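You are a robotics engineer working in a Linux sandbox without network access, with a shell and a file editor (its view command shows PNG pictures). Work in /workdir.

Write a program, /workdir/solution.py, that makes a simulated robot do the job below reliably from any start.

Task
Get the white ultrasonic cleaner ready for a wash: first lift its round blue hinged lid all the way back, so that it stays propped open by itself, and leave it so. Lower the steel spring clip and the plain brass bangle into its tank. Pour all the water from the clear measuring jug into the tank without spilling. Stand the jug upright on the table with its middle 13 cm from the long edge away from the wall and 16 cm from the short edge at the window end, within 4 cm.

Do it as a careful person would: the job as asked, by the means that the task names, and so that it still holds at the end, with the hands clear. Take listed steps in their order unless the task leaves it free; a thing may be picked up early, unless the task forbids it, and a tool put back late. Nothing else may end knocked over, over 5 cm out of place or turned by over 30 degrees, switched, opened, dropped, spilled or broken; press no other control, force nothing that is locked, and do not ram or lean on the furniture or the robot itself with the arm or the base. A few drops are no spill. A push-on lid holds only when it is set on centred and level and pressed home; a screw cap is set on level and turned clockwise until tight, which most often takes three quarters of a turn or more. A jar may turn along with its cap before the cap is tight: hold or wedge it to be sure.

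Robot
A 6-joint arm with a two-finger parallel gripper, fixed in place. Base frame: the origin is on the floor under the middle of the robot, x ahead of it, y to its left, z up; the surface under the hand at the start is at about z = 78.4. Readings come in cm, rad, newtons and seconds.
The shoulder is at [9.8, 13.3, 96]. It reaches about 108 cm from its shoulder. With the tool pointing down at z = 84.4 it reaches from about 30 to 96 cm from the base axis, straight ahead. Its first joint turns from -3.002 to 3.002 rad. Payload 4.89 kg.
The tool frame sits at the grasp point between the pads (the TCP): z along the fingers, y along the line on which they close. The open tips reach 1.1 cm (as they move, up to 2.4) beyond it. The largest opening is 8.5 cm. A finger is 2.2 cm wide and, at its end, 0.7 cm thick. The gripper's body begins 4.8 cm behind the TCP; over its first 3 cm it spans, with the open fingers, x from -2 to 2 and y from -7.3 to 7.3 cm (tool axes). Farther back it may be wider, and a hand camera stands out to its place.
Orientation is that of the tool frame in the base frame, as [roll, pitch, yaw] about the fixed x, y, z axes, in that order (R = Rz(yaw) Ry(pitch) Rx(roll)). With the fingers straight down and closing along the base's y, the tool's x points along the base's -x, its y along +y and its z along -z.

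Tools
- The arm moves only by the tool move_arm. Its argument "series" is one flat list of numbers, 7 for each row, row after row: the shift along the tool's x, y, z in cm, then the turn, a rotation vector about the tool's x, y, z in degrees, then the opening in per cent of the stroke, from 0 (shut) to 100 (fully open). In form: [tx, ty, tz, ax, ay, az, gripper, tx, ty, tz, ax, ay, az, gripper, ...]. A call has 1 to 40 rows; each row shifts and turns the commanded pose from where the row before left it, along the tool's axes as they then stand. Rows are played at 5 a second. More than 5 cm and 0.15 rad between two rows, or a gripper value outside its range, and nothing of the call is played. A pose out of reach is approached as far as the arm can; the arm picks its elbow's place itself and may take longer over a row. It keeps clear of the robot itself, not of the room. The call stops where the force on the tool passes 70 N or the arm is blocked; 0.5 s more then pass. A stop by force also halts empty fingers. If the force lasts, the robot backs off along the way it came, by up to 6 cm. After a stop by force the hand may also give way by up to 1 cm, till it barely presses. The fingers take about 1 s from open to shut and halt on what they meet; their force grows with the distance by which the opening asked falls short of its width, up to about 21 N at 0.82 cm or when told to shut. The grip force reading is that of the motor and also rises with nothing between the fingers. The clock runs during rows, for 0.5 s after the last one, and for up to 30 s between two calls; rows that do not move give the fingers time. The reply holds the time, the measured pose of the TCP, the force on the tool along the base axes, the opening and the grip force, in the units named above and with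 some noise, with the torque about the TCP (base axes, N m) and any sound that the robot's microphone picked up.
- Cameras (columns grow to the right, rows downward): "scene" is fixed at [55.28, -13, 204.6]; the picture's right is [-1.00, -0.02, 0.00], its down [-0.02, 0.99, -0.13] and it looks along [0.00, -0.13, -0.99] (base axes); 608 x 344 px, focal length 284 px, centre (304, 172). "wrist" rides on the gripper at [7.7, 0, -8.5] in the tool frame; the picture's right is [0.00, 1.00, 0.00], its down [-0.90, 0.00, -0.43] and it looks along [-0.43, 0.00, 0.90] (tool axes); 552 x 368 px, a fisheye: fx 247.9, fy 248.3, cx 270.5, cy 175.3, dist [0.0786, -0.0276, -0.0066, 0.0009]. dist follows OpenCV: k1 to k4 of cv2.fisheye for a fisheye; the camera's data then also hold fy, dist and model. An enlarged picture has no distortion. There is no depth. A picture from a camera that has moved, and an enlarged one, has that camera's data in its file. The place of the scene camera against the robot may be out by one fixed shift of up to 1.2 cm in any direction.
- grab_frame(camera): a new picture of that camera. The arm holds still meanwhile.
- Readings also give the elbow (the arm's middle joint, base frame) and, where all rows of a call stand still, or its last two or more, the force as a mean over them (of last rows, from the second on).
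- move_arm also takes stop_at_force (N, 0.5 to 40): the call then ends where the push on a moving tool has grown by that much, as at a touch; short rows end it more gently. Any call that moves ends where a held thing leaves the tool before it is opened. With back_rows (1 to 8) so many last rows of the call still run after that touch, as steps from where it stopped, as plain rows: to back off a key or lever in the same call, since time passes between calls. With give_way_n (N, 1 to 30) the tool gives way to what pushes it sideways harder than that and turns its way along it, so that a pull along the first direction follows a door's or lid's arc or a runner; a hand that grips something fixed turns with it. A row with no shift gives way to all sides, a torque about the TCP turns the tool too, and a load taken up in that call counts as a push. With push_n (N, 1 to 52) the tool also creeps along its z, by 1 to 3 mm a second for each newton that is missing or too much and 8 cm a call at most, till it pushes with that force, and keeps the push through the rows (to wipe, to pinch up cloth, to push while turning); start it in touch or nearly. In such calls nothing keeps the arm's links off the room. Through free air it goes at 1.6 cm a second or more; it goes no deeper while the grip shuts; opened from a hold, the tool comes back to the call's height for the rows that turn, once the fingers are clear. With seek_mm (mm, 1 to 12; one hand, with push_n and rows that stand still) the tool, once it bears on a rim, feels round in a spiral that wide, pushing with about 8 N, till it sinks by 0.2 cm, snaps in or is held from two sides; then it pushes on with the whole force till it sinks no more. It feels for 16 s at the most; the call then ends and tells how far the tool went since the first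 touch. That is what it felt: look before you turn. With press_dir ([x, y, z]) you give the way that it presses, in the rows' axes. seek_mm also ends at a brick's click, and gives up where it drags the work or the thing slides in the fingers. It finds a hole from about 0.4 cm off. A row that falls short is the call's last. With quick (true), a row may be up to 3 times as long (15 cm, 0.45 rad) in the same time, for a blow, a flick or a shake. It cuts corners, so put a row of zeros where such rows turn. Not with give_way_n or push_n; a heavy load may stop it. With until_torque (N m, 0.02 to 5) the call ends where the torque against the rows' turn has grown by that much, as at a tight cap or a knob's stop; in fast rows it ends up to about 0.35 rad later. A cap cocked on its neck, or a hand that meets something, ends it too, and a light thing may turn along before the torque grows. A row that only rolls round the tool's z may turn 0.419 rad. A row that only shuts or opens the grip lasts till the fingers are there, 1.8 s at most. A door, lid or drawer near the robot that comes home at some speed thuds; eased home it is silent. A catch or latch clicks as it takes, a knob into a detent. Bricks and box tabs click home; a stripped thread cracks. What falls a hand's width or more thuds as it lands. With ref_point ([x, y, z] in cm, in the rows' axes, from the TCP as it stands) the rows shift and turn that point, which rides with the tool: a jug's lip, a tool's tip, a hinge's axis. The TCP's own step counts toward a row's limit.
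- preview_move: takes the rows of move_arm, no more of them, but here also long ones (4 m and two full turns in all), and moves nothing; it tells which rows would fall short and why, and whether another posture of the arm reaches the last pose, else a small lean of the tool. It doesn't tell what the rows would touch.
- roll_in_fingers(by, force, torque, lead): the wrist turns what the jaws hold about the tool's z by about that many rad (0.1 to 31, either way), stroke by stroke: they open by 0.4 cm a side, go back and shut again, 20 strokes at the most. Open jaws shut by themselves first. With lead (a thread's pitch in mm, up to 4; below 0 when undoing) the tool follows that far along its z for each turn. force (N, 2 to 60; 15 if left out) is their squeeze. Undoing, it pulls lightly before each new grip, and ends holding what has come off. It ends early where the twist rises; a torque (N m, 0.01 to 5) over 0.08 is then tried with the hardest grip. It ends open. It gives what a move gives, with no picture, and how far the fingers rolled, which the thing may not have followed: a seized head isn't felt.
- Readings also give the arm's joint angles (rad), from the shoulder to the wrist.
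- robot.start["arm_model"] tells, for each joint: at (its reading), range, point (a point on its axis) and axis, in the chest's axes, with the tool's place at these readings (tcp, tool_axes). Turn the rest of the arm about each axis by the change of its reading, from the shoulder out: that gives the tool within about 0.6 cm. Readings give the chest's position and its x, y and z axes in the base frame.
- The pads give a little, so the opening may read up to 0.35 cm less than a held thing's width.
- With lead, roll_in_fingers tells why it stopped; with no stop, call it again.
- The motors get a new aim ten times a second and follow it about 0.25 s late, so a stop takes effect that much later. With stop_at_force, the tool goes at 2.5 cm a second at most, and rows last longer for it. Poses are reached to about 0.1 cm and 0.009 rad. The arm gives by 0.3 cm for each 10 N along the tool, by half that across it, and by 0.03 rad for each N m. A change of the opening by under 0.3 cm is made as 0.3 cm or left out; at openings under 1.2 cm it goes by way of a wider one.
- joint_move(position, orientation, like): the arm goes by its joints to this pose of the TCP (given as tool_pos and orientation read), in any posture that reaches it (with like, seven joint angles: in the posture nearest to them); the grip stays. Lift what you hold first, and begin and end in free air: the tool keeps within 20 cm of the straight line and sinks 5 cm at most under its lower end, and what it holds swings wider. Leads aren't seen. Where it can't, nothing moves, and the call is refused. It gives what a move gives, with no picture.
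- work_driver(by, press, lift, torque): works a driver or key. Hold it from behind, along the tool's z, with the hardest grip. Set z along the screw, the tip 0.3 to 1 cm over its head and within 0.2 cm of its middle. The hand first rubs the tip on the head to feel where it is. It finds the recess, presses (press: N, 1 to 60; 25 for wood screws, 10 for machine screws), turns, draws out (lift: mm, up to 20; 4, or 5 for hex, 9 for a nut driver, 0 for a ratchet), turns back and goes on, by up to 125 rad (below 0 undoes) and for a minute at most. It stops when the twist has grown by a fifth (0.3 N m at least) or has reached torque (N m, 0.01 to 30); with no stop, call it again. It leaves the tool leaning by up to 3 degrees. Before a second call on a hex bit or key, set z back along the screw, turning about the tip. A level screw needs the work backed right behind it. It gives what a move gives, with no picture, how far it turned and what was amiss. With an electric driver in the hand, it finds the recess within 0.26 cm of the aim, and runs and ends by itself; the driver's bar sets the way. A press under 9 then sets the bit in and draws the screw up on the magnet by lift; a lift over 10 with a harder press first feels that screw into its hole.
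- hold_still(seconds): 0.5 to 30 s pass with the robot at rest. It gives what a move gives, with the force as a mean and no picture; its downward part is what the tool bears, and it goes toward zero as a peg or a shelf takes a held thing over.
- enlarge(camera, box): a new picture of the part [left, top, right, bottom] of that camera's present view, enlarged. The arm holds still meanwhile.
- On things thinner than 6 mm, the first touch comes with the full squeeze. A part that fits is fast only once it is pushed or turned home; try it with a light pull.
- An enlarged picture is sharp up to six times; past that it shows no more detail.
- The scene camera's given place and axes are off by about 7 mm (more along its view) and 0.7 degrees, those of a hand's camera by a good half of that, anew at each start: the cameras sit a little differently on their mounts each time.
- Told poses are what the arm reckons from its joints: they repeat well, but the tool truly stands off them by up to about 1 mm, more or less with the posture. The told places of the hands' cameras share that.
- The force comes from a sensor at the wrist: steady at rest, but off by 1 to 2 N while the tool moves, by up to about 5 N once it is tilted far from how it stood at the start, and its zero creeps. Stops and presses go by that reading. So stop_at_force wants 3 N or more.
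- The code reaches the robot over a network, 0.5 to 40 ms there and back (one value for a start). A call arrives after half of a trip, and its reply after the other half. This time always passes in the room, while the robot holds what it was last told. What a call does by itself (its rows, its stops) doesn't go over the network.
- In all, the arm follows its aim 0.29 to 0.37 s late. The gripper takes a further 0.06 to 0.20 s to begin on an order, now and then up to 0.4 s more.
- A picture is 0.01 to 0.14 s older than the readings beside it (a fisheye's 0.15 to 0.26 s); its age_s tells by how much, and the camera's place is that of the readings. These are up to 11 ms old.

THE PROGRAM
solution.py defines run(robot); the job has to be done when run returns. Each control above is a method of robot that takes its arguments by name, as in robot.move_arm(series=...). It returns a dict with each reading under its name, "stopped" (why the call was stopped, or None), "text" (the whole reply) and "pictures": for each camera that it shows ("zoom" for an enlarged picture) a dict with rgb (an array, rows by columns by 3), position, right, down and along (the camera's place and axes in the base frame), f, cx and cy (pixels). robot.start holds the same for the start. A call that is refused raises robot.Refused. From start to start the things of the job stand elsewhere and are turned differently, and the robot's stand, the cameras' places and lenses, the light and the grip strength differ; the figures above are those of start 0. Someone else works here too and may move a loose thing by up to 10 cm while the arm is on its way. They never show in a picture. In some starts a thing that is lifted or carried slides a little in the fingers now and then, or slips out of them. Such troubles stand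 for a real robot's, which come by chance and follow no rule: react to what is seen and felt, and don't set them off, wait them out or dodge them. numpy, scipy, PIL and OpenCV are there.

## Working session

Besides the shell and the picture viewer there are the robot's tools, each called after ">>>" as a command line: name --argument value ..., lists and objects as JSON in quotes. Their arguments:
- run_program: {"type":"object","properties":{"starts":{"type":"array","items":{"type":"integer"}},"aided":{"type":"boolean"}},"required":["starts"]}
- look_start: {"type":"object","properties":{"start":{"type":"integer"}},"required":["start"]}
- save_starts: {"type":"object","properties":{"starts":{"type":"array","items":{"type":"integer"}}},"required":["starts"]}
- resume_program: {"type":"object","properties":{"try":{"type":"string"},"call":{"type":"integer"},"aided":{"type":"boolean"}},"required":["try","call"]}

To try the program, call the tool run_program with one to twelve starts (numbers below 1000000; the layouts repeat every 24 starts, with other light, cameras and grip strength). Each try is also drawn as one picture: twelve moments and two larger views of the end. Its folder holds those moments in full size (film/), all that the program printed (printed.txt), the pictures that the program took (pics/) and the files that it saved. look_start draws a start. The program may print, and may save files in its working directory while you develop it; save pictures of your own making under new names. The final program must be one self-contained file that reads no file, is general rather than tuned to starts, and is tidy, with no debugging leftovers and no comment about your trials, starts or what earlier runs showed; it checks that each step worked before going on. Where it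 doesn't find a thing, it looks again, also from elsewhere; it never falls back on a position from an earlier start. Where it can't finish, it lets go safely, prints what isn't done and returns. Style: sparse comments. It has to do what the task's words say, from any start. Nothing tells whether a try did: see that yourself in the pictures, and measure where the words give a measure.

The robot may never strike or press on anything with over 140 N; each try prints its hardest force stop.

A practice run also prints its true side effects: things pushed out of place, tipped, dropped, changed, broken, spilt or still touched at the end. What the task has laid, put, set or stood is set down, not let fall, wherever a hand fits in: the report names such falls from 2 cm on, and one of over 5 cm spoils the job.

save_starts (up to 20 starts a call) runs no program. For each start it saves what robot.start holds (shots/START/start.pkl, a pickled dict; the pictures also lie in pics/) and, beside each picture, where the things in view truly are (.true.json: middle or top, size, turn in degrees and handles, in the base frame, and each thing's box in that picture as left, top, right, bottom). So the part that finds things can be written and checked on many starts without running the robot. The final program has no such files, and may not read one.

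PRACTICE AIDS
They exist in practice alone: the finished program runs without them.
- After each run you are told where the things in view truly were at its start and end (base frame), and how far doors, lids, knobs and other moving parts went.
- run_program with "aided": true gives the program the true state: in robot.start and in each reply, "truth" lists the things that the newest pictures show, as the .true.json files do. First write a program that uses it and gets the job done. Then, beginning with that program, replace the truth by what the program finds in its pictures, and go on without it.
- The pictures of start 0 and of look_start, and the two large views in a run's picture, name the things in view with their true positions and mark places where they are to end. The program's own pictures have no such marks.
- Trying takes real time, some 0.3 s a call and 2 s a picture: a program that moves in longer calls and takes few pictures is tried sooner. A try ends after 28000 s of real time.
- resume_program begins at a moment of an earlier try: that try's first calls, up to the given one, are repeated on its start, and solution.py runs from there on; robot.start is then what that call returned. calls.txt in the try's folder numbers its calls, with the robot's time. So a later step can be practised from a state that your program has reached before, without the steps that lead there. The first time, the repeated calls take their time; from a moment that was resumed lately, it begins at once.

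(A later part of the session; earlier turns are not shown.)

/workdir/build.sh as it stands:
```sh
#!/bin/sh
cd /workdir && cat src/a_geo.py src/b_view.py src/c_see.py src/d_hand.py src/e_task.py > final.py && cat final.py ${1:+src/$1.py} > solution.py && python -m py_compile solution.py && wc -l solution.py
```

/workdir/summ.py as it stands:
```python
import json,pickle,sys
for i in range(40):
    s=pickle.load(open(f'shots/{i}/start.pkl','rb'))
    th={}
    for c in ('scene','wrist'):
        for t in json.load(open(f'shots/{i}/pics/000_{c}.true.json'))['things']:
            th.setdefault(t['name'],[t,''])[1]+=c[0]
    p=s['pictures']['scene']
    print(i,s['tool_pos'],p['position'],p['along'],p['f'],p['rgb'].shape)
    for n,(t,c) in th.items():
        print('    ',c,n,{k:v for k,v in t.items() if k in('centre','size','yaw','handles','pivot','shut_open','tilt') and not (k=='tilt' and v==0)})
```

```bash
cd /workdir; ls runs/025_start102 runs/025_start102/film; cat runs/025_start102/printed.txt; cat dev/env.py | head -60; cat dev/summ.py
```

```text
runs/025_start102:
calls.txt
film
film.png
pics
printed.txt
solution.py

runs/025_start102/film:
00_0s.png
01_32s.png
02_49s.png
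03_76s.png
04_94s.png
05_149s.png
06_176s.png
07_219s.png
08_258s.png
09_322s.png
10_382s.png
11_466s.png
Done: the lid stands open, the clip, the bangle and the water are in the tank, and the jug is at its place.
import sys,json,pickle,time,os,glob; sys.path.insert(0,'/workdir/dev')
from data import *
for _f in ('a_geo','b_view','c_see','d_hand'):
    if os.path.exists(f'/workdir/src/{_f}.py'): exec(compile(open(f'/workdir/src/{_f}.py').read(),_f,'exec'))
RUNS=['010_start0']+[f'011_start{k}' for k in range(1,9)]+[f'013_start{k}' for k in (9,10,11,12,13,16,18,19,20,21,23,32)]
def shot(s):
    r=pickle.load(open(f'/workdir/shots/{s}/start.pkl','rb')); T={}
    for c in ('scene','wrist'):
        J=json.load(open(f'/workdir/shots/{s}/pics/000_{c}.true.json'))
        for t in (J if isinstance(J,list) else J['things']): T[t['name']]=dict(t,c0=t['centre'])
    return r,T
def t_cleaner(T): return flat(*T['lid of the ultrasonic cleaner']['c0'][:2], TABLE, T['ultrasonic cleaner']['yaw'] + 90)
def t_clip(T): J=T['spring clip']; return flat(*J['centre'][:2], J['foot_top_z'][0], J['yaw'] + 90) @ shift(0.2, -0.4) @ spin(Z, -12)
def t_bangle(T): B=T['brass bangle']; return flat(*B['centre'], 0)
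def t_jug(T): J=T['water jug']; return flat(*J['centre'][:2], TABLE, J['yaw'] + 180) @ shift(1.4)
def t_table(T): J=T['work table']; return flat(*J['centre'][:2], TABLE, J['yaw'] + 90) @ shift(-42.5, -90)
CAL=pickle.load(open('/workdir/dev/cal.pkl','rb')) if os.path.exists('/workdir/dev/cal.pkl') else {}
def views(d,*tags,kind='zoom',cal=True):
    return [View(picture(d,m),CAL[d] if cal else np.eye(4),m['opening']) for t in tags for m in tagged(d,t,kind)]
def tru(d,tag): return tagged(d,tag)[-1]['truth']
def draw(v,*curves,s=1):
    im=np.clip(v.image,0,255).astype(np.uint8)
    if s!=1: im=cv2.resize(im,None,fx=s,fy=s,interpolation=cv2.INTER_CUBIC)
    cols=[(255,0,0),(0,200,0),(0,0,255),(255,255,0),(255,0,255),(0,255,255)]
    for i,P in enumerate(curves):
        for (u,w),ok in zip((v.project(P)+.5)*s-.5,v.shows(P)):
            if ok: cv2.circle(im,(int(round(u)),int(round(w))),1,cols[i%6],-1)
    return im
def nviews(d,*tags,kind='zoom'):
    return [View(picture(d,m),np.array(m['correction']) if m.get('correction') else np.eye(4),m['opening']) for t in tags for m in tagged(d,t,kind)]
exec(open('/workdir/dev/env.py').read())
import re
for f in sorted(sum((glob.glob(f'/workdir/runs/{p}/log.txt') for p in sys.argv[1:]),[])):
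    d=f.split('/')[-2]; L=open(f).read(); M=meta(d); T=M[-1]['truth']
    def g(p): return re.findall(p,L)
    s=d+' '+open(f.replace('log.txt','printed.txt')).read().strip().replace('\n',' / ')[:90].replace('Done: the lid stands open, the clip, the bangle and the water are in the tank, and the jug','OK')[:70]
    if 'work table' in T:
        F=t_table(T); c=g(r'spot_corner @\S+ \(<(\S+) (\S+) \S+ y(\S+)')
        if c: e=inverse(F)@flat(float(c[-1][0]),float(c[-1][1]),78,float(c[-1][2])); s+=' | corner x%d u@36 %.2f v %.2f'%(len(c),apply(e,[0,36,0])[0],e[1,3])
        J=T['water jug']; s+=' | jug %s t%s'%(apply(inverse(F),J['centre'])[:2].round(1),J['tilt'])
    s+=' | grip '+','.join(g(r'deepen_grip t\S+ \[\S+ \S+ (\S+)\] op 1\.[5-9]')[1:2])
    s+=' rel '+','.join(x for x in g(r'lower_in:\S+ t\S+ \[\S+ \S+ (\S+)\] op \S+ stopped'))
    s+=' tint '+','.join(g(r'water_tint @\S+ (\S+)'))+' ch '+','.join(g(r'note @tank_holds\S+ (\S+)'))
    s+=' takes %d/%d'%(len(g('=take @')),len(g('=take_jug')))
    print(s)
    for l in g(r'!!.*')+g(r'=\S+ @\S+ False'): print('      ',l[:130])
```

View /workdir/runs/025_start102/film.png

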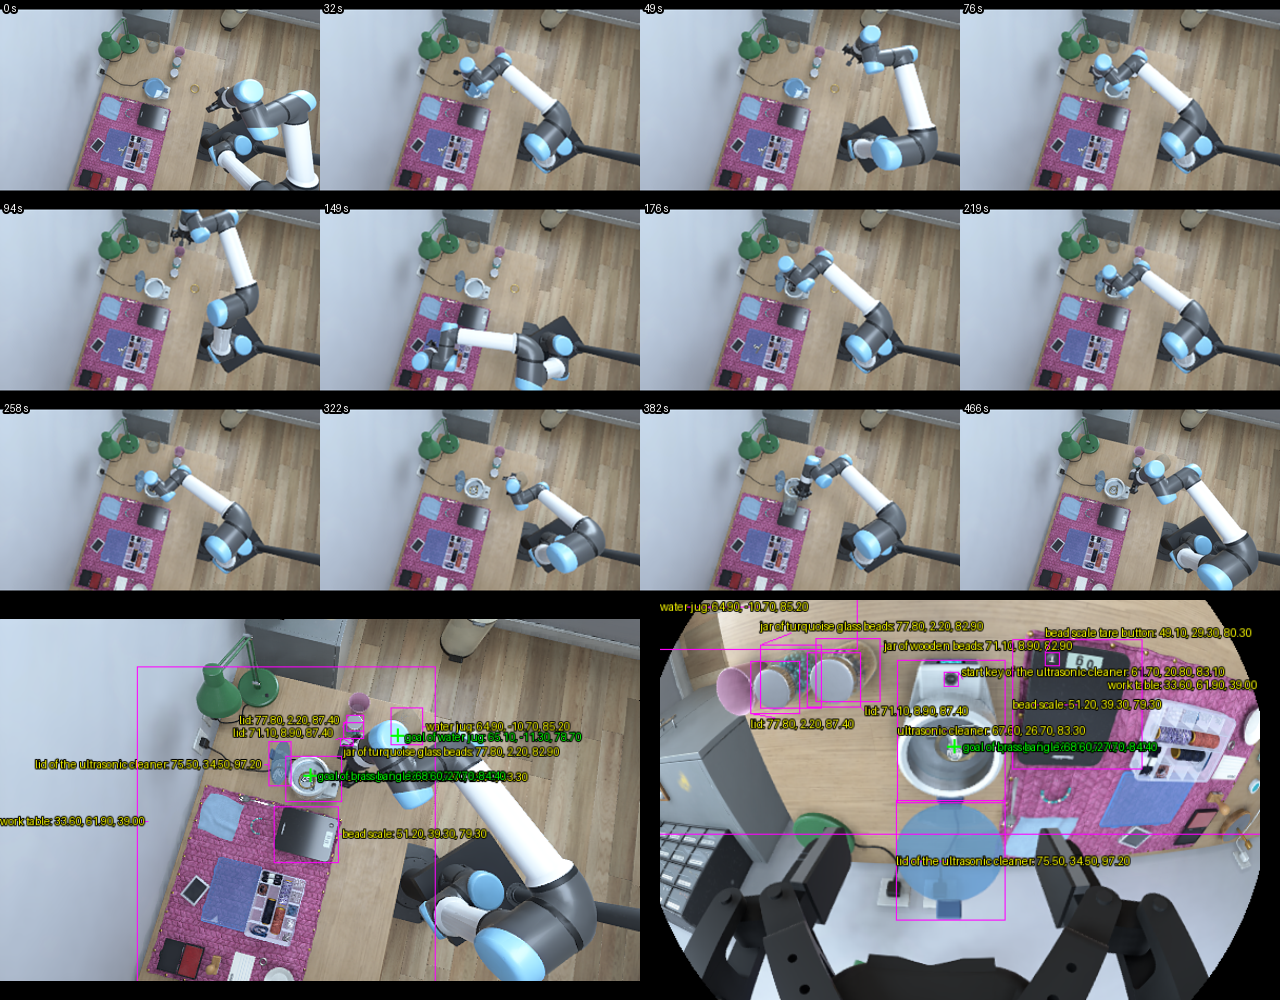

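```bash
cd /workdir; ls runs/024_start24 runs/024_start24/film; tail -30 runs/024_start24/solution.py; cat runs/024_start24/printed.txt | cut -c1-200 | tail -30; grep -n "water jug\|=take_jug\|=move_jug" runs/023_start24/log.txt | head -24 | cut -c1-140
```

```text
runs/024_start24:
calls.txt
film
film.png
pics
printed.txt
solution.py

runs/024_start24/film:
00_0s.png
01_22s.png
02_50s.png
03_70s.png
04_89s.png
05_111s.png
06_173s.png
07_203s.png
08_243s.png
09_288s.png
10_359s.png
11_413s.png
        side = unit(np.cross(axis, pose[:3, 0]))
        pose[:3, :3] = np.column_stack([np.cross(side, axis), side, axis])
        short = min(reach(a), reach(b), 42.0) - reach(pose)
        pose = shift(*unit([*(place(pose) - SHOULDER)[:2], 0]) * max(short, 0)) @ pose
        q = joints_for(pose)
        path.append(pose if q is None else pose @ spin(Z, np.degrees((1 - part) * qa[5] + part * qb[5] - q[5])))
    return path + [b]


def viewpoint(point, distance, yaw, lean=0.0):
    """The tool pose from which the camera, turned toward the bearing yaw, looks at the point.

    With no lean the tool is upright; a lean swings the camera out toward that bearing.
    """
    camera = downward(*point, yaw) @ spin(Y, -lean - CAMERA_TILT) @ shift(z=-distance) @ spin(Z, 90)
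    return camera @ inverse(CAMERA_MOUNT)

def mkhand(robot):
    h=Hand.__new__(Hand); h.robot=robot; h.grip=0.0; h.correction=np.eye(4); h.obstacles=[]; n=h.note
    def note(r):
        n(r); show(h,r); return r
    h.note=note; h.note(robot.start); return h
def show(h,r,tag=''):
    for t in r.get('truth') or []:
        if t['name']=='water jug': print(tag,r['t'],r['tool_pos'][2],np.round(apply(inverse(h.pose),t['centre']),2),t['tilt'],r['opening'],r['grip_force'],r['ft_force'],r['stopped'] and r['stopped'][:50])
def run(robot):
    h=mkhand(robot)
    for k in range(10):
        h.feel(shift(z=-1.2)@h.pose,6)
        if h.opening<0.2: break
 408.8 103.04 [2.25 5.31 4.5 ] 4 0.52 28.6 [-0.1, 1.2, -2.3] None
 410.3 101.88 [2.23 5.32 4.55] 4 0.52 29.0 [-0.7, 0.7, -1.1] None
 411.8 100.65 [2.21 5.32 4.53] 4 0.52 29.1 [-0.6, 0.8, -2.0] None
 413.1 99.49 [-4.04 -4.87 16.21] 85 0.0 19.1 [-0.8, 0.9, -0.3] stopped in row 4: the held thing left the tool; th
5:        water jug [70.5, -45.7, 85.2] yaw -63.0 tilt 0 now None | in tool [-31.9 -41.2  44.6]
223:        water jug [70.2, -45.7, 85.2] yaw -62.0 tilt 0 now None | in tool [-1.4  5.3  4.7]
225:        water jug [70.1, -45.8, 87.2] yaw -63.0 tilt 1 now None | in tool [-1.5  5.2  4.7]
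226:    =take_jug @move_jug True
228:        water jug [67.2, -45.1, 98.7] yaw -63.0 tilt 1 now None | in tool [-1.4  5.2  4.7]
233:        water jug [50.9, -40.3, 98.8] yaw -18.0 tilt 1 now None | in tool [-1.4  5.2  4.7]
235:        water jug [50.9, -40.2, 98.8] yaw -18.0 tilt 1 now None | in tool [-1.4  5.2  4.7]
239:        water jug [33.5, -34.4, 98.3] yaw 59.0 tilt 1 now None | in tool [-1.4  5.3  5.1]
241:        water jug [33.5, -34.4, 98.3] yaw 59.0 tilt 2 now None | in tool [-1.4  5.3  5.1]
245:        water jug [33.4, -34.6, 88.2] yaw 59.0 tilt 1 now None | in tool [-1.4  5.3  5.1]
250:        water jug [33.3, -34.6, 87.5] yaw 58.0 tilt 1 now None | in tool [-1.4  5.3  5.1]
252:        water jug [33.3, -34.6, 85.3] yaw 58.0 tilt 1 now None | in tool [-1.4  5.3  5.1]
254:        water jug [33.4, -34.7, 85.2] yaw 58.0 tilt 0 now None | in tool [-1.3  5.1  5.2]
256:    =move_jug @empty_jug None
275:        water jug [33.1, -34.5, 85.3] yaw 58.0 tilt 1 now None | in tool [2.9 5.3 4. ]
277:        water jug [33.0, -34.6, 87.2] yaw 57.0 tilt 0 now None | in tool [2.8 5.3 3.9]
278:    =take_jug @empty_jug True
280:        water jug [41.3, -34.8, 98.6] yaw 56.0 tilt 2 now None | in tool [2.6 5.3 4.2]
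285:        water jug [56.8, -29.2, 98.5] yaw 71.0 tilt 1 now None | in tool [2.6 5.3 4.2]
290:        water jug [62.3, -10.6, 98.4] yaw 88.0 tilt 1 now None | in tool [2.6 5.3 4.2]
298:        water jug [62.6, -9.5, 98.3] yaw 88.0 tilt 31 now None | in tool [2.7 5.3 4.2]
300:        water jug [62.6, -9.5, 98.3] yaw 88.0 tilt 30 now None | in tool [2.6 5.3 4.2]
304:        water jug [62.4, -10.9, 97.4] yaw 85.0 tilt 54 now None | in tool [2.6 5.3 4.2]
309:        water jug [62.5, -12.2, 97.7] yaw 83.0 tilt 72 now None | in tool [2.6 5.3 4.1]
```

```bash
cd /workdir; ./build.sh spy; cat dev/slides.py
```

```text
1332 solution.py
import re,sys,glob,numpy as np
for f in sorted(sum((glob.glob(f'/workdir/runs/{p}/log.txt') for p in sys.argv[1:]),[])):
    op=8; segs={}; cur=None; out=[]
    for l in open(f):
        m=re.match(r'  \[(\d+) (\S+) t([\d.]+) \[.*\] op ([\d.]+)',l)
        if m:
            op=float(m[4]); n=int(m[1]); t=float(m[3])
            if op>2.5 or op<0.2: cur=None
            continue
        m=re.match(r'        (spring clip|brass bangle|water jug) \[(.*?)\] yaw (\S+) tilt (\S+).*in tool \[(.*)\]',l)
        if m and 0.2<op<2.5:
            p=np.array(m[5].split(),float)
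            if np.linalg.norm(p)>(14 if 'jug' in m[1] else 5): continue
            if cur is None: cur=[m[1],[]]; out.append(cur)
            if cur[0]==m[1]: cur[1].append((t,*p,float(m[4])))
    s=f.split('/')[-2]
    for name,P in out:
        P=np.array(P); d=np.linalg.norm(P[:,1:4]-P[0,1:4],axis=1)
        s+=' | %s %.1f'%(name.split()[-1],d.max())+(' t%d'%P[:,4].max() if 'jug' not in name else '')
    print(s)
```

>>> run_program --starts '[40,41,42,43,44,45,46,47,48,49,50,51]' --aided true

```text
start 40: the program ran to its end; ended at 385 s after 223 calls; force stops 0; side effects: none; picture: runs/026_start40/film.png
truly, at the start (base frame, cm): lid of the ultrasonic cleaner middle [65.0, 31.1, 89.0], turned to -0.0 degrees (shut 0.0, open 102.0); spring clip middle [38.2, 75.6, 78.8], turned -45.0 degrees; ultrasonic cleaner middle [64.1, 30.1, 83.3], turned -45.0 degrees; brass bangle middle [29.6, 12.2, 78.4], turned -142.0 degrees; water jug middle [88.2, 9.1, 85.2], turned 136.0 degrees; work table middle [30.0, 65.4, 39.0], turned -45.0 degrees; lid middle [67.5, 12.4, 87.4], turned -45.0 degrees; start key of the ultrasonic cleaner middle [58.2, 24.3, 83.1], slid to -0.0 (shut 0.0, open 0.2)
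truly, at the end (base frame, cm): lid of the ultrasonic cleaner middle [71.9, 38.0, 97.2], turned to 101.7 degrees (shut 0.0, open 102.0); ultrasonic cleaner middle [64.0, 30.2, 83.3], turned -45.0 degrees; water jug middle [61.0, -7.2, 85.2], turned 133.0 degrees; work table middle [30.0, 65.4, 39.0], turned -45.0 degrees; lid middle [67.5, 12.4, 87.4], turned -45.0 degrees; start key of the ultrasonic cleaner middle [58.2, 24.3, 83.1], slid to -0.0 (shut 0.0, open 0.2); jar of wooden beads middle [67.5, 12.4, 82.9], turned -45.0 degrees; lid middle [74.2, 5.7, 87.4], turned -45.0 degrees; bead scale tare button middle [45.5, 32.8, 80.3], slid to -0.0 (shut 0.0, open 0.2); jar of turquoise glass beads middle [74.2, 5.7, 82.9], turned -45.0 degrees; bead scale middle [47.7, 42.8, 79.3], turned -45.0 degrees
truly, parts that move: lid of the ultrasonic cleaner turns from 0 (shut) to 102 (open) degrees: -0 at the start, -0 to 102 on the way, 101.7 at the end; start key of the ultrasonic cleaner slides from 0 (shut) to 2 (open) mm: -0 at the start, -0 to -0 on the way, -0 at the end; bead scale tare button slides from 0 (shut) to 2 (open) mm: -0 at the start, -0 to -0 on the way, -0 at the end; tray of the UV lamp slides from 0 (shut) to 92 (open) mm: 0 at the start, 0 to 0 on the way, 0 at the end; start key of the UV lamp slides from 0 (shut) to 2 (open) mm: -0 at the start, -0 to -0 on the way, -0 at the end; jaw of the spring clip turns from 0 (shut) to 32 (open) degrees: -0 at the start, -0 to -0 on the way, -0 at the end; desk lamp switch slides from 0 (shut) to 2 (open) mm: -0 at the start, -0 to -0 on the way, -0 at the end
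Done: the lid stands open, the clip, the bangle and the water are in the tank, and the jug is at its place.

start 41: the program ran to its end; ended at 389 s after 223 calls; force stops 0; side effects: none; picture: runs/026_start41/film.png
truly, at the start (base frame, cm): lid of the ultrasonic cleaner middle [65.0, 31.1, 89.0], turned to -0.0 degrees (shut 0.0, open 102.0); spring clip middle [38.2, 75.6, 78.8], turned -45.0 degrees; ultrasonic cleaner middle [64.1, 30.1, 83.3], turned -45.0 degrees; brass bangle middle [41.5, 4.2, 78.4], turned -86.0 degrees; water jug middle [93.3, 14.1, 85.2], turned -165.0 degrees; work table middle [30.0, 65.4, 39.0], turned -45.0 degrees
truly, at the end (base frame, cm): lid of the ultrasonic cleaner middle [71.9, 38.1, 97.2], turned to 102.0 degrees (shut 0.0, open 102.0); ultrasonic cleaner middle [64.1, 30.2, 83.3], turned -44.0 degrees; water jug middle [61.1, -7.2, 85.2], turned 135.0 degrees; work table middle [30.0, 65.4, 39.0], turned -45.0 degrees; lid middle [67.5, 12.4, 87.4], turned -45.0 degrees; start key of the ultrasonic cleaner middle [58.3, 24.2, 83.1], slid to -0.0 (shut 0.0, open 0.2); jar of wooden beads middle [67.5, 12.4, 82.9], turned -45.0 degrees; lid middle [74.2, 5.7, 87.4], turned -45.0 degrees; bead scale tare button middle [45.5, 32.8, 80.3], slid to -0.0 (shut 0.0, open 0.2); jar of turquoise glass beads middle [74.2, 5.7, 82.9], turned -45.0 degrees; bead scale middle [47.7, 42.8, 79.3], turned -45.0 degrees
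truly, parts that move: lid of the ultrasonic cleaner turns from 0 (shut) to 102 (open) degrees: -0 at the start, -0 to 102 on the way, 102 at the end; bead scale tare button slides from 0 (shut) to 2 (open) mm: -0 at the start, -0 to -0 on the way, -0 at the end; start key of the ultrasonic cleaner slides from 0 (shut) to 2 (open) mm: -0 at the start, -0 to -0 on the way, -0 at the end; tray of the UV lamp slides from 0 (shut) to 92 (open) mm: 0 at the start, 0 to 0 on the way, 0 at the end; start key of the UV lamp slides from 0 (shut) to 2 (open) mm: -0 at the start, -0 to -0 on the way, -0 at the end; jaw of the spring clip turns from 0 (shut) to 32 (open) degrees: -0 at the start, -0 to -0 on the way, -0 at the end; desk lamp switch slides from 0 (shut) to 2 (open) mm: -0 at the start, -0 to -0 on the way, -0 at the end
Done: the lid stands open, the clip, the bangle and the water are in the tank, and the jug is at its place.

start 42: the program ran to its end; ended at 438 s after 256 calls; force stops 0; side effects: none; picture: runs/026_start42/film.png
truly, at the start (base frame, cm): lid of the ultrasonic cleaner middle [62.9, -29.0, 89.0], turned to -0.0 degrees (shut 0.0, open 102.0); spring clip middle [75.5, 21.3, 78.8], turned -90.0 degrees; ultrasonic cleaner middle [61.6, -29.0, 83.3], turned -90.0 degrees; brass bangle middle [25.6, -34.9, 78.4], turned -73.0 degrees; water jug middle [70.5, -56.0, 85.2], turned -4.0 degrees; work table middle [62.5, 20.0, 39.0], turned -90.0 degrees; bead scale middle [59.0, -8.5, 79.3], turned -90.0 degrees; banded hank of black cord middle [67.1, 9.6, 80.9], turned -90.0 degrees; spool of purple and white waxed thread middle [61.1, 14.4, 80.5], turned -90.0 degrees; banded hank of black cord middle [67.1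, 11.6, 80.9], turned -90.0 degrees; bead scale tare button middle [50.4, -14.0, 80.3], slid to -0.0 (shut 0.0, open 0.2); copper brown leather cord middle [69.2, 15.4, 81.6]; tied coil of black cord middle [69.2, 15.1, 80.1], turned -90.0 degrees
truly, at the end (base frame, cm): lid of the ultrasonic cleaner middle [72.6, -29.1, 97.2], turned to 100.9 degrees (shut 0.0, open 102.0); ultrasonic cleaner middle [61.7, -29.0, 83.3], turned -90.0 degrees; water jug middle [33.1, -53.0, 85.2], turned 84.0 degrees; work table middle [62.5, 20.0, 39.0], turned -90.0 degrees; lid middle [51.5, -44.0, 87.4], turned -90.0 degrees; start key of the ultrasonic cleaner middle [53.4, -28.9, 83.1], slid to -0.0 (shut 0.0, open 0.2); jar of wooden beads middle [51.5, -44.0, 82.9], turned -90.0 degrees; lid middle [51.5, -53.5, 87.4], turned -90.0 degrees; bead scale tare button middle [50.4, -14.0, 80.3], slid to -0.0 (shut 0.0, open 0.2); jar of turquoise glass beads middle [51.5, -53.5, 82.9], turned -90.0 degrees; bead scale middle [59.0, -8.5, 79.3], turned -90.0 degrees
truly, parts that move: lid of the ultrasonic cleaner turns from 0 (shut) to 102 (open) degrees: -0 at the start, -0 to 102 on the way, 100.9 at the end; bead scale tare button slides from 0 (shut) to 2 (open) mm: -0 at the start, -0 to -0 on the way, -0 at the end; start key of the ultrasonic cleaner slides from 0 (shut) to 2 (open) mm: -0 at the start, -0 to -0 on the way, -0 at the end; tray of the UV lamp slides from 0 (shut) to 92 (open) mm: 0 at the start, 0 to 0 on the way, 0 at the end; start key of the UV lamp slides from 0 (shut) to 2 (open) mm: -0 at the start, -0 to -0 on the way, -0 at the end; jaw of the spring clip turns from 0 (shut) to 32 (open) degrees: -0 at the start, -0 to -0 on the way, -0 at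 the end; desk lamp switch slides from 0 (shut) to 2 (open) mm: -0 at the start, -0 to -0 on the way, -0 at the end
Done: the lid stands open, the clip, the bangle and the water are in the tank, and the jug is at its place.

start 43: the program ran to its end; ended at 382 s after 223 calls; force stops 0; side effects: none; picture: runs/026_start43/film.png
truly, at the start (base frame, cm): lid of the ultrasonic cleaner middle [68.5, 27.5, 89.0], turned to -0.0 degrees (shut 0.0, open 102.0); spring clip middle [41.8, 72.0, 78.8], turned -45.0 degrees; ultrasonic cleaner middle [67.6, 26.6, 83.3], turned -45.0 degrees; brass bangle middle [41.8, 22.9, 78.4], turned 47.0 degrees; water jug middle [86.9, 14.6, 85.2], turned 122.0 degrees; work table middle [33.6, 61.9, 39.0], turned -45.0 degrees
truly, at the end (base frame, cm): lid of the ultrasonic cleaner middle [75.4, 34.5, 97.2], turned to 101.5 degrees (shut 0.0, open 102.0); ultrasonic cleaner middle [67.6, 26.6, 83.3], turned -45.0 degrees; water jug middle [64.6, -10.5, 85.2], turned 135.0 degrees; work table middle [33.6, 61.9, 39.0], turned -45.0 degrees; lid middle [71.1, 8.9, 87.4], turned -45.0 degrees; start key of the ultrasonic cleaner middle [61.7, 20.8, 83.1], slid to -0.0 (shut 0.0, open 0.2); jar of wooden beads middle [71.1, 8.9, 82.9], turned -45.0 degrees; lid middle [77.8, 2.2, 87.4], turned -45.0 degrees; bead scale tare button middle [49.1, 29.3, 80.3], slid to -0.0 (shut 0.0, open 0.2); jar of turquoise glass beads middle [77.8, 2.2, 82.9], turned -45.0 degrees; bead scale middle [51.2, 39.3, 79.3], turned -45.0 degrees
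truly, parts that move: lid of the ultrasonic cleaner turns from 0 (shut) to 102 (open) degrees: -0 at the start, -0 to 102 on the way, 101.5 at the end; start key of the ultrasonic cleaner slides from 0 (shut) to 2 (open) mm: -0 at the start, -0 to -0 on the way, -0 at the end; bead scale tare button slides from 0 (shut) to 2 (open) mm: -0 at the start, -0 to -0 on the way, -0 at the end; tray of the UV lamp slides from 0 (shut) to 92 (open) mm: 0 at the start, 0 to 0 on the way, 0 at the end; start key of the UV lamp slides from 0 (shut) to 2 (open) mm: -0 at the start, -0 to -0 on the way, -0 at the end; jaw of the spring clip turns from 0 (shut) to 32 (open) degrees: -0 at the start, -0 to -0 on the way, -0 at the end; desk lamp switch slides from 0 (shut) to 2 (open) mm: -0 at the start, -0 to -0 on the way, -0 at the end
Done: the lid stands open, the clip, the bangle and the water are in the tank, and the jug is at its place.

start 44: the program ran to its end; ended at 384 s after 223 calls; force stops 0; side effects: none; picture: runs/026_start44/film.png
truly, at the start (base frame, cm): lid of the ultrasonic cleaner middle [68.5, 27.5, 89.0], turned to -0.0 degrees (shut 0.0, open 102.0); spring clip middle [41.8, 72.0, 78.8], turned -45.0 degrees; ultrasonic cleaner middle [67.6, 26.6, 83.3], turned -45.0 degrees; brass bangle middle [45.0, 20.5, 78.4], turned 98.0 degrees; water jug middle [100.0, 11.9, 85.2], turned 166.0 degrees; work table middle [33.6, 61.9, 39.0], turned -45.0 degrees
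truly, at the end (base frame, cm): lid of the ultrasonic cleaner middle [75.4, 34.6, 97.2], turned to 101.4 degrees (shut 0.0, open 102.0); ultrasonic cleaner middle [67.8, 26.6, 83.3], turned -44.0 degrees; water jug middle [64.5, -10.5, 85.2], turned 129.0 degrees; work table middle [33.6, 61.9, 39.0], turned -45.0 degrees; lid middle [71.1, 8.9, 87.4], turned -45.0 degrees; start key of the ultrasonic cleaner middle [62.0, 20.6, 83.1], slid to -0.0 (shut 0.0, open 0.2); jar of wooden beads middle [71.1, 8.9, 82.9], turned -45.0 degrees; lid middle [77.8, 2.2, 87.4], turned -45.0 degrees; bead scale tare button middle [49.1, 29.3, 80.3], slid to -0.0 (shut 0.0, open 0.2); jar of turquoise glass beads middle [77.8, 2.2, 82.9], turned -45.0 degrees; bead scale middle [51.2, 39.3, 79.3], turned -45.0 degrees
truly, parts that move: lid of the ultrasonic cleaner turns from 0 (shut) to 102 (open) degrees: -0 at the start, -0 to 102 on the way, 101.4 at the end; start key of the ultrasonic cleaner slides from 0 (shut) to 2 (open) mm: -0 at the start, -0 to -0 on the way, -0 at the end; bead scale tare button slides from 0 (shut) to 2 (open) mm: -0 at the start, -0 to -0 on the way, -0 at the end; tray of the UV lamp slides from 0 (shut) to 92 (open) mm: 0 at the start, 0 to 0 on the way, 0 at the end; start key of the UV lamp slides from 0 (shut) to 2 (open) mm: -0 at the start, -0 to -0 on the way, -0 at the end; jaw of the spring clip turns from 0 (shut) to 32 (open) degrees: -0 at the start, -0 to -0 on the way, -0 at the end; desk lamp switch slides from 0 (shut) to 2 (open) mm: -0 at the start, -0 to -0 on the way, -0 at the end
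Done: the lid stands open, the clip, the bangle and the water are in the tank, and the jug is at its place.

start 45: the program ran to its end; ended at 424 s after 252 calls; force stops 1, the hardest at 70 N; side effects: none; picture: runs/026_start45/film.png
truly, at the start (base frame, cm): lid of the ultrasonic cleaner middle [62.9, -34.0, 89.0], turned to -0.0 degrees (shut 0.0, open 102.0); spring clip middle [75.5, 16.3, 78.8], turned -90.0 degrees; ultrasonic cleaner middle [61.6, -34.0, 83.3], turned -90.0 degrees; brass bangle middle [40.2, -16.1, 78.4], turned 109.0 degrees; water jug middle [70.8, -65.6, 85.2], turned 170.0 degrees; work table middle [62.5, 15.0, 39.0], turned -90.0 degrees
truly, at the end (base frame, cm): lid of the ultrasonic cleaner middle [72.7, -34.0, 97.2], turned to 102.0 degrees (shut 0.0, open 102.0); ultrasonic cleaner middle [61.6, -34.1, 83.3], turned -90.0 degrees; water jug middle [33.1, -58.3, 85.2], turned 90.0 degrees; work table middle [62.5, 15.0, 39.0], turned -90.0 degrees; lid middle [51.5, -49.0, 87.4], turned -90.0 degrees; start key of the ultrasonic cleaner middle [53.3, -34.1, 83.1], slid to -0.0 (shut 0.0, open 0.2); jar of wooden beads middle [51.5, -49.0, 82.9], turned -90.0 degrees; lid middle [51.5, -58.5, 87.4], turned -90.0 degrees; bead scale tare button middle [50.4, -19.0, 80.3], slid to -0.0 (shut 0.0, open 0.2); jar of turquoise glass beads middle [51.5, -58.5, 82.9], turned -90.0 degrees; bead scale middle [59.0, -13.5, 79.3], turned -90.0 degrees
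truly, parts that move: lid of the ultrasonic cleaner turns from 0 (shut) to 102 (open) degrees: -0 at the start, -0 to 102 on the way, 102 at the end; start key of the ultrasonic cleaner slides from 0 (shut) to 2 (open) mm: -0 at the start, -0 to -0 on the way, -0 at the end; bead scale tare button slides from 0 (shut) to 2 (open) mm: -0 at the start, -0 to -0 on the way, -0 at the end; tray of the UV lamp slides from 0 (shut) to 92 (open) mm: 0 at the start, 0 to 0 on the way, 0 at the end; start key of the UV lamp slides from 0 (shut) to 2 (open) mm: -0 at the start, -0 to -0 on the way, -0 at the end; jaw of the spring clip turns from 0 (shut) to 32 (open) degrees: -0 at the start, -0 to -0 on the way, -0 at the end; desk lamp switch slides from 0 (shut) to 2 (open) mm: -0 at the start, -0 to -0 on the way, -0 at the end
Done: the lid stands open, the clip, the bangle and the water are in the tank, and the jug is at its place.

start 46: the program ran to its end; ended at 384 s after 223 calls; force stops 0; side effects: none; picture: runs/026_start46/film.png
truly, at the start (base frame, cm): lid of the ultrasonic cleaner middle [72.0, 31.1, 89.0], turned to -0.0 degrees (shut 0.0, open 102.0); spring clip middle [45.3, 75.6, 78.8], turned -45.0 degrees; ultrasonic cleaner middle [71.1, 30.2, 83.3], turned -45.0 degrees; brass bangle middle [51.3, 20.6, 78.4], turned -21.0 degrees; water jug middle [94.1, 17.0, 85.2], turned 137.0 degrees; work table middle [37.1, 65.4, 39.0], turned -45.0 degrees
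truly, at the end (base frame, cm): lid of the ultrasonic cleaner middle [79.0, 38.0, 97.2], turned to 102.0 degrees (shut 0.0, open 102.0); ultrasonic cleaner middle [71.1, 30.1, 83.3], turned -45.0 degrees; water jug middle [67.9, -7.2, 85.2], turned 127.0 degrees; work table middle [37.1, 65.4, 39.0], turned -45.0 degrees; lid middle [74.6, 12.4, 87.4], turned -45.0 degrees; start key of the ultrasonic cleaner middle [65.3, 24.2, 83.1], slid to -0.0 (shut 0.0, open 0.2); jar of wooden beads middle [74.6, 12.4, 82.9], turned -45.0 degrees; lid middle [81.3, 5.7, 87.4], turned -45.0 degrees; bead scale tare button middle [52.6, 32.8, 80.3], slid to -0.0 (shut 0.0, open 0.2); jar of turquoise glass beads middle [81.3, 5.7, 82.9], turned -45.0 degrees; bead scale middle [54.8, 42.8, 79.3], turned -45.0 degrees
truly, parts that move: lid of the ultrasonic cleaner turns from 0 (shut) to 102 (open) degrees: -0 at the start, -0 to 102 on the way, 102 at the end; start key of the ultrasonic cleaner slides from 0 (shut) to 2 (open) mm: -0 at the start, -0 to -0 on the way, -0 at the end; bead scale tare button slides from 0 (shut) to 2 (open) mm: -0 at the start, -0 to -0 on the way, -0 at the end; tray of the UV lamp slides from 0 (shut) to 92 (open) mm: 0 at the start, 0 to 0 on the way, 0 at the end; start key of the UV lamp slides from 0 (shut) to 2 (open) mm: -0 at the start, -0 to -0 on the way, -0 at the end; jaw of the spring clip turns from 0 (shut) to 32 (open) degrees: -0 at the start, -0 to -0 on the way, -0 at the end; desk lamp switch slides from 0 (shut) to 2 (open) mm: -0 at the start, -0 to -0 on the way, -0 at the end
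Done: the lid stands open, the clip, the bangle and the water are in the tank, and the jug is at its place.

start 47: the program ran to its end; ended at 431 s after 256 calls; force stops 0; side effects: brass bangle was let fall 2 cm into its place; picture: runs/026_start47/film.png
truly, at the start (base frame, cm): lid of the ultrasonic cleaner middle [68.5, 27.5, 89.0], turned to -0.0 degrees (shut 0.0, open 102.0); spring clip middle [41.8, 72.0, 78.8], turned -45.0 degrees; ultrasonic cleaner middle [67.6, 26.6, 83.3], turned -45.0 degrees; brass bangle middle [55.4, 0.2, 78.4], turned 106.0 degrees; water jug middle [88.3, 15.1, 85.2], turned -97.0 degrees; work table middle [33.6, 61.9, 39.0], turned -45.0 degrees
truly, at the end (base frame, cm): lid of the ultrasonic cleaner middle [75.5, 34.5, 97.2], turned to 101.5 degrees (shut 0.0, open 102.0); ultrasonic cleaner middle [67.6, 26.7, 83.3], turned -45.0 degrees; water jug middle [64.7, -10.8, 85.2], turned 132.0 degrees; work table middle [33.6, 61.9, 39.0], turned -45.0 degrees; lid middle [71.1, 8.9, 87.4], turned -45.0 degrees; start key of the ultrasonic cleaner middle [61.7, 20.8, 83.1], slid to -0.0 (shut 0.0, open 0.2); jar of wooden beads middle [71.1, 8.9, 82.9], turned -45.0 degrees; lid middle [77.8, 2.2, 87.4], turned -45.0 degrees; bead scale tare button middle [49.1, 29.3, 80.3], slid to -0.0 (shut 0.0, open 0.2); jar of turquoise glass beads middle [77.8, 2.2, 82.9], turned -45.0 degrees; bead scale middle [51.2, 39.3, 79.3], turned -45.0 degrees
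truly, parts that move: lid of the ultrasonic cleaner turns from 0 (shut) to 102 (open) degrees: -0 at the start, -0 to 102 on the way, 101.5 at the end; start key of the ultrasonic cleaner slides from 0 (shut) to 2 (open) mm: -0 at the start, -0 to -0 on the way, -0 at the end; bead scale tare button slides from 0 (shut) to 2 (open) mm: -0 at the start, -0 to -0 on the way, -0 at the end; tray of the UV lamp slides from 0 (shut) to 92 (open) mm: 0 at the start, 0 to 0 on the way, 0 at the end; start key of the UV lamp slides from 0 (shut) to 2 (open) mm: -0 at the start, -0 to -0 on the way, -0 at the end; jaw of the spring clip turns from 0 (shut) to 32 (open) degrees: -0 at the start, -0 to -0 on the way, -0 at the end; desk lamp switch slides from 0 (shut) to 2 (open) mm: -0 at the start, -0 to -0 on the way, -0 at the end
Done: the lid stands open, the clip, the bangle and the water are in the tank, and the jug is at its place.

start 48: the program ran to its end; ended at 445 s after 256 calls; force stops 0; side effects: none; picture: runs/026_start48/film.png
truly, at the start (base frame, cm): lid of the ultrasonic cleaner middle [62.9, -24.0, 89.0], turned to -0.0 degrees (shut 0.0, open 102.0); spring clip middle [75.5, 26.3, 78.8], turned -90.0 degrees; ultrasonic cleaner middle [61.6, -24.0, 83.3], turned -90.0 degrees; brass bangle middle [39.5, -21.9, 78.4], turned 150.0 degrees; water jug middle [70.5, -45.7, 85.2], turned -63.0 degrees; work table middle [62.5, 25.0, 39.0], turned -90.0 degrees; bead scale tare button middle [50.4, -9.0, 80.3], slid to -0.0 (shut 0.0, open 0.2); start key of the ultrasonic cleaner middle [53.3, -24.0, 83.1], slid to -0.0 (shut 0.0, open 0.2); bead scale middle [59.0, -3.5, 79.3], turned -90.0 degrees; lid middle [51.5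, -39.0, 87.4], turned -90.0 degrees
truly, at the end (base frame, cm): lid of the ultrasonic cleaner middle [72.7, -24.0, 97.2], turned to 102.0 degrees (shut 0.0, open 102.0); ultrasonic cleaner middle [61.6, -24.0, 83.3], turned -90.0 degrees; water jug middle [33.0, -48.5, 85.2], turned 90.0 degrees; work table middle [62.5, 25.0, 39.0], turned -90.0 degrees; lid middle [51.5, -39.0, 87.4], turned -90.0 degrees; start key of the ultrasonic cleaner middle [53.3, -24.0, 83.1], slid to -0.0 (shut 0.0, open 0.2); jar of wooden beads middle [51.5, -39.0, 82.9], turned -90.0 degrees; lid middle [51.5, -48.5, 87.4], turned -90.0 degrees; bead scale tare button middle [50.4, -9.0, 80.3], slid to -0.0 (shut 0.0, open 0.2); jar of turquoise glass beads middle [51.5, -48.5, 82.9], turned -90.0 degrees; bead scale middle [59.0, -3.5, 79.3], turned -90.0 degrees
truly, parts that move: lid of the ultrasonic cleaner turns from 0 (shut) to 102 (open) degrees: -0 at the start, -0 to 102 on the way, 102 at the end; bead scale tare button slides from 0 (shut) to 2 (open) mm: -0 at the start, -0 to -0 on the way, -0 at the end; start key of the ultrasonic cleaner slides from 0 (shut) to 2 (open) mm: -0 at the start, -0 to -0 on the way, -0 at the end; tray of the UV lamp slides from 0 (shut) to 92 (open) mm: 0 at the start, 0 to 0 on the way, 0 at the end; start key of the UV lamp slides from 0 (shut) to 2 (open) mm: -0 at the start, -0 to -0 on the way, -0 at the end; jaw of the spring clip turns from 0 (shut) to 32 (open) degrees: -0 at the start, -0 to -0 on the way, -0 at the end; desk lamp switch slides from 0 (shut) to 2 (open) mm: -0 at the start, -0 to -0 on the way, -0 at the end
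Done: the lid stands open, the clip, the bangle and the water are in the tank, and the jug is at its place.

start 49: the program ran to its end; ended at 379 s after 223 calls; force stops 0; side effects: none; picture: runs/026_start49/film.png
truly, at the start (base frame, cm): lid of the ultrasonic cleaner middle [72.0, 24.0, 89.0], turned to -0.0 degrees (shut 0.0, open 102.0); spring clip middle [45.3, 68.5, 78.8], turned -45.0 degrees; ultrasonic cleaner middle [71.1, 23.1, 83.3], turned -45.0 degrees; brass bangle middle [47.9, -2.2, 78.4], turned 4.0 degrees; water jug middle [99.8, 8.0, 85.2], turned -168.0 degrees; work table middle [37.1, 58.4, 39.0], turned -45.0 degrees
truly, at the end (base frame, cm): lid of the ultrasonic cleaner middle [79.0, 31.0, 97.2], turned to 102.0 degrees (shut 0.0, open 102.0); ultrasonic cleaner middle [71.1, 23.1, 83.3], turned -45.0 degrees; water jug middle [67.7, -14.0, 85.2], turned 135.0 degrees; work table middle [37.1, 58.4, 39.0], turned -45.0 degrees; lid middle [74.6, 5.3, 87.4], turned -45.0 degrees; start key of the ultrasonic cleaner middle [65.3, 17.2, 83.1], slid to -0.0 (shut 0.0, open 0.2); jar of wooden beads middle [74.6, 5.3, 82.9], turned -45.0 degrees; lid middle [81.3, -1.4, 87.4], turned -45.0 degrees; bead scale tare button middle [52.6, 25.8, 80.3], slid to -0.0 (shut 0.0, open 0.2); jar of turquoise glass beads middle [81.3, -1.4, 82.9], turned -45.0 degrees; bead scale middle [54.8, 35.7, 79.3], turned -45.0 degrees
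truly, parts that move: lid of the ultrasonic cleaner turns from 0 (shut) to 102 (open) degrees: -0 at the start, -0 to 102 on the way, 102 at the end; start key of the ultrasonic cleaner slides from 0 (shut) to 2 (open) mm: -0 at the start, -0 to -0 on the way, -0 at the end; bead scale tare button slides from 0 (shut) to 2 (open) mm: -0 at the start, -0 to -0 on the way, -0 at the end; tray of the UV lamp slides from 0 (shut) to 92 (open) mm: 0 at the start, 0 to 0 on the way, 0 at the end; lever of the embossing press turns from 0 (shut) to 76 (open) degrees: -0 at the start, -0 to -0 on the way, -0 at the end; start key of the UV lamp slides from 0 (shut) to 2 (open) mm: -0 at the start, -0 to -0 on the way, -0 at the end; jaw of the spring clip turns from 0 (shut) to 32 (open) degrees: -0 at the start, -0 to -0 on the way, -0 at the end; desk lamp switch slides from 0 (shut) to 2 (open) mm: -0 at the start, -0 to -0 on the way, -0 at the end
Done: the lid stands open, the clip, the bangle and the water are in the tank, and the jug is at its place.

start 50: the program ran to its end; ended at 380 s after 223 calls; force stops 0; side effects: none; picture: runs/026_start50/film.png
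truly, at the start (base frame, cm): lid of the ultrasonic cleaner middle [62.9, -29.0, 89.0], turned to -0.0 degrees (shut 0.0, open 102.0); ultrasonic cleaner middle [61.6, -29.0, 83.3], turned -90.0 degrees; brass bangle middle [41.2, -36.4, 78.4], turned 118.0 degrees; water jug middle [68.0, -58.1, 85.2], turned 24.0 degrees; work table middle [62.5, 20.0, 39.0], turned -90.0 degrees
truly, at the end (base frame, cm): lid of the ultrasonic cleaner middle [72.7, -29.0, 97.2], turned to 102.0 degrees (shut 0.0, open 102.0); ultrasonic cleaner middle [61.6, -29.0, 83.3], turned -90.0 degrees; water jug middle [32.9, -53.2, 85.2], turned 90.0 degrees; work table middle [62.5, 20.0, 39.0], turned -90.0 degrees; lid middle [51.5, -44.0, 87.4], turned -90.0 degrees; start key of the ultrasonic cleaner middle [53.3, -29.0, 83.1], slid to -0.0 (shut 0.0, open 0.2); jar of wooden beads middle [51.5, -44.0, 82.9], turned -90.0 degrees; lid middle [51.5, -53.5, 87.4], turned -90.0 degrees; bead scale tare button middle [50.4, -14.0, 80.3], slid to -0.0 (shut 0.0, open 0.2); jar of turquoise glass beads middle [51.5, -53.5, 82.9], turned -90.0 degrees; bead scale middle [59.0, -8.5, 79.3], turned -90.0 degrees
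truly, parts that move: lid of the ultrasonic cleaner turns from 0 (shut) to 102 (open) degrees: -0 at the start, -0 to 102 on the way, 102 at the end; start key of the ultrasonic cleaner slides from 0 (shut) to 2 (open) mm: -0 at the start, -0 to -0 on the way, -0 at the end; bead scale tare button slides from 0 (shut) to 2 (open) mm: -0 at the start, -0 to -0 on the way, -0 at the end; tray of the UV lamp slides from 0 (shut) to 92 (open) mm: 0 at the start, 0 to 0 on the way, 0 at the end; start key of the UV lamp slides from 0 (shut) to 2 (open) mm: -0 at the start, -0 to -0 on the way, -0 at the end; jaw of the spring clip turns from 0 (shut) to 32 (open) degrees: -0 at the start, -0 to -0 on the way, -0 at the end; desk lamp switch slides from 0 (shut) to 2 (open) mm: -0 at the start, -0 to -0 on the way, -0 at the end
Done: the lid stands open, the clip, the bangle and the water are in the tank, and the jug is at its place.

start 51: the program ran to its end; ended at 389 s after 223 calls; force stops 0; side effects: none; picture: runs/026_start51/film.png
truly, at the start (base frame, cm): lid of the ultrasonic cleaner middle [68.5, 34.6, 89.0], turned to -0.0 degrees (shut 0.0, open 102.0); spring clip middle [41.8, 79.1, 78.8], turned -45.0 degrees; ultrasonic cleaner middle [67.6, 33.7, 83.3], turned -45.0 degrees; brass bangle middle [42.8, 21.6, 78.4], turned -158.0 degrees; water jug middle [92.2, 24.3, 85.2], turned 177.0 degrees; work table middle [33.6, 68.9, 39.0], turned -45.0 degrees; bead scale tare button middle [49.1, 36.3, 80.3], slid to -0.0 (shut 0.0, open 0.2); start key of the ultrasonic cleaner middle [61.7, 27.8, 83.1], slid to -0.0 (shut 0.0, open 0.2)
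truly, at the end (base frame, cm): lid of the ultrasonic cleaner middle [75.4, 41.6, 97.2], turned to 102.0 degrees (shut 0.0, open 102.0); ultrasonic cleaner middle [67.5, 33.7, 83.3], turned -45.0 degrees; water jug middle [64.7, -3.6, 85.2], turned 133.0 degrees; work table middle [33.6, 68.9, 39.0], turned -45.0 degrees; lid middle [71.1, 15.9, 87.4], turned -45.0 degrees; start key of the ultrasonic cleaner middle [61.7, 27.9, 83.1], slid to -0.0 (shut 0.0, open 0.2); jar of wooden beads middle [71.1, 15.9, 82.9], turned -45.0 degrees; lid middle [77.8, 9.2, 87.4], turned -45.0 degrees; bead scale tare button middle [49.1, 36.3, 80.3], slid to -0.0 (shut 0.0, open 0.2); jar of turquoise glass beads middle [77.8, 9.2, 82.9], turned -45.0 degrees; bead scale middle [51.3, 46.3, 79.3], turned -45.0 degrees
truly, parts that move: lid of the ultrasonic cleaner turns from 0 (shut) to 102 (open) degrees: -0 at the start, -0 to 102 on the way, 102 at the end; bead scale tare button slides from 0 (shut) to 2 (open) mm: -0 at the start, -0 to -0 on the way, -0 at the end; start key of the ultrasonic cleaner slides from 0 (shut) to 2 (open) mm: -0 at the start, -0 to -0 on the way, -0 at the end; tray of the UV lamp slides from 0 (shut) to 92 (open) mm: 0 at the start, 0 to 0 on the way, 0 at the end; start key of the UV lamp slides from 0 (shut) to 2 (open) mm: -0 at the start, -0 to -0 on the way, -0 at the end; jaw of the spring clip turns from 0 (shut) to 32 (open) degrees: -0 at the start, -0 to -0 on the way, -0 at the end; desk lamp switch slides from 0 (shut) to 2 (open) mm: -0 at the start, -0 to -0 on the way, -0 at the end
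Done: the lid stands open, the clip, the bangle and the water are in the tank, and the jug is at its place.
```

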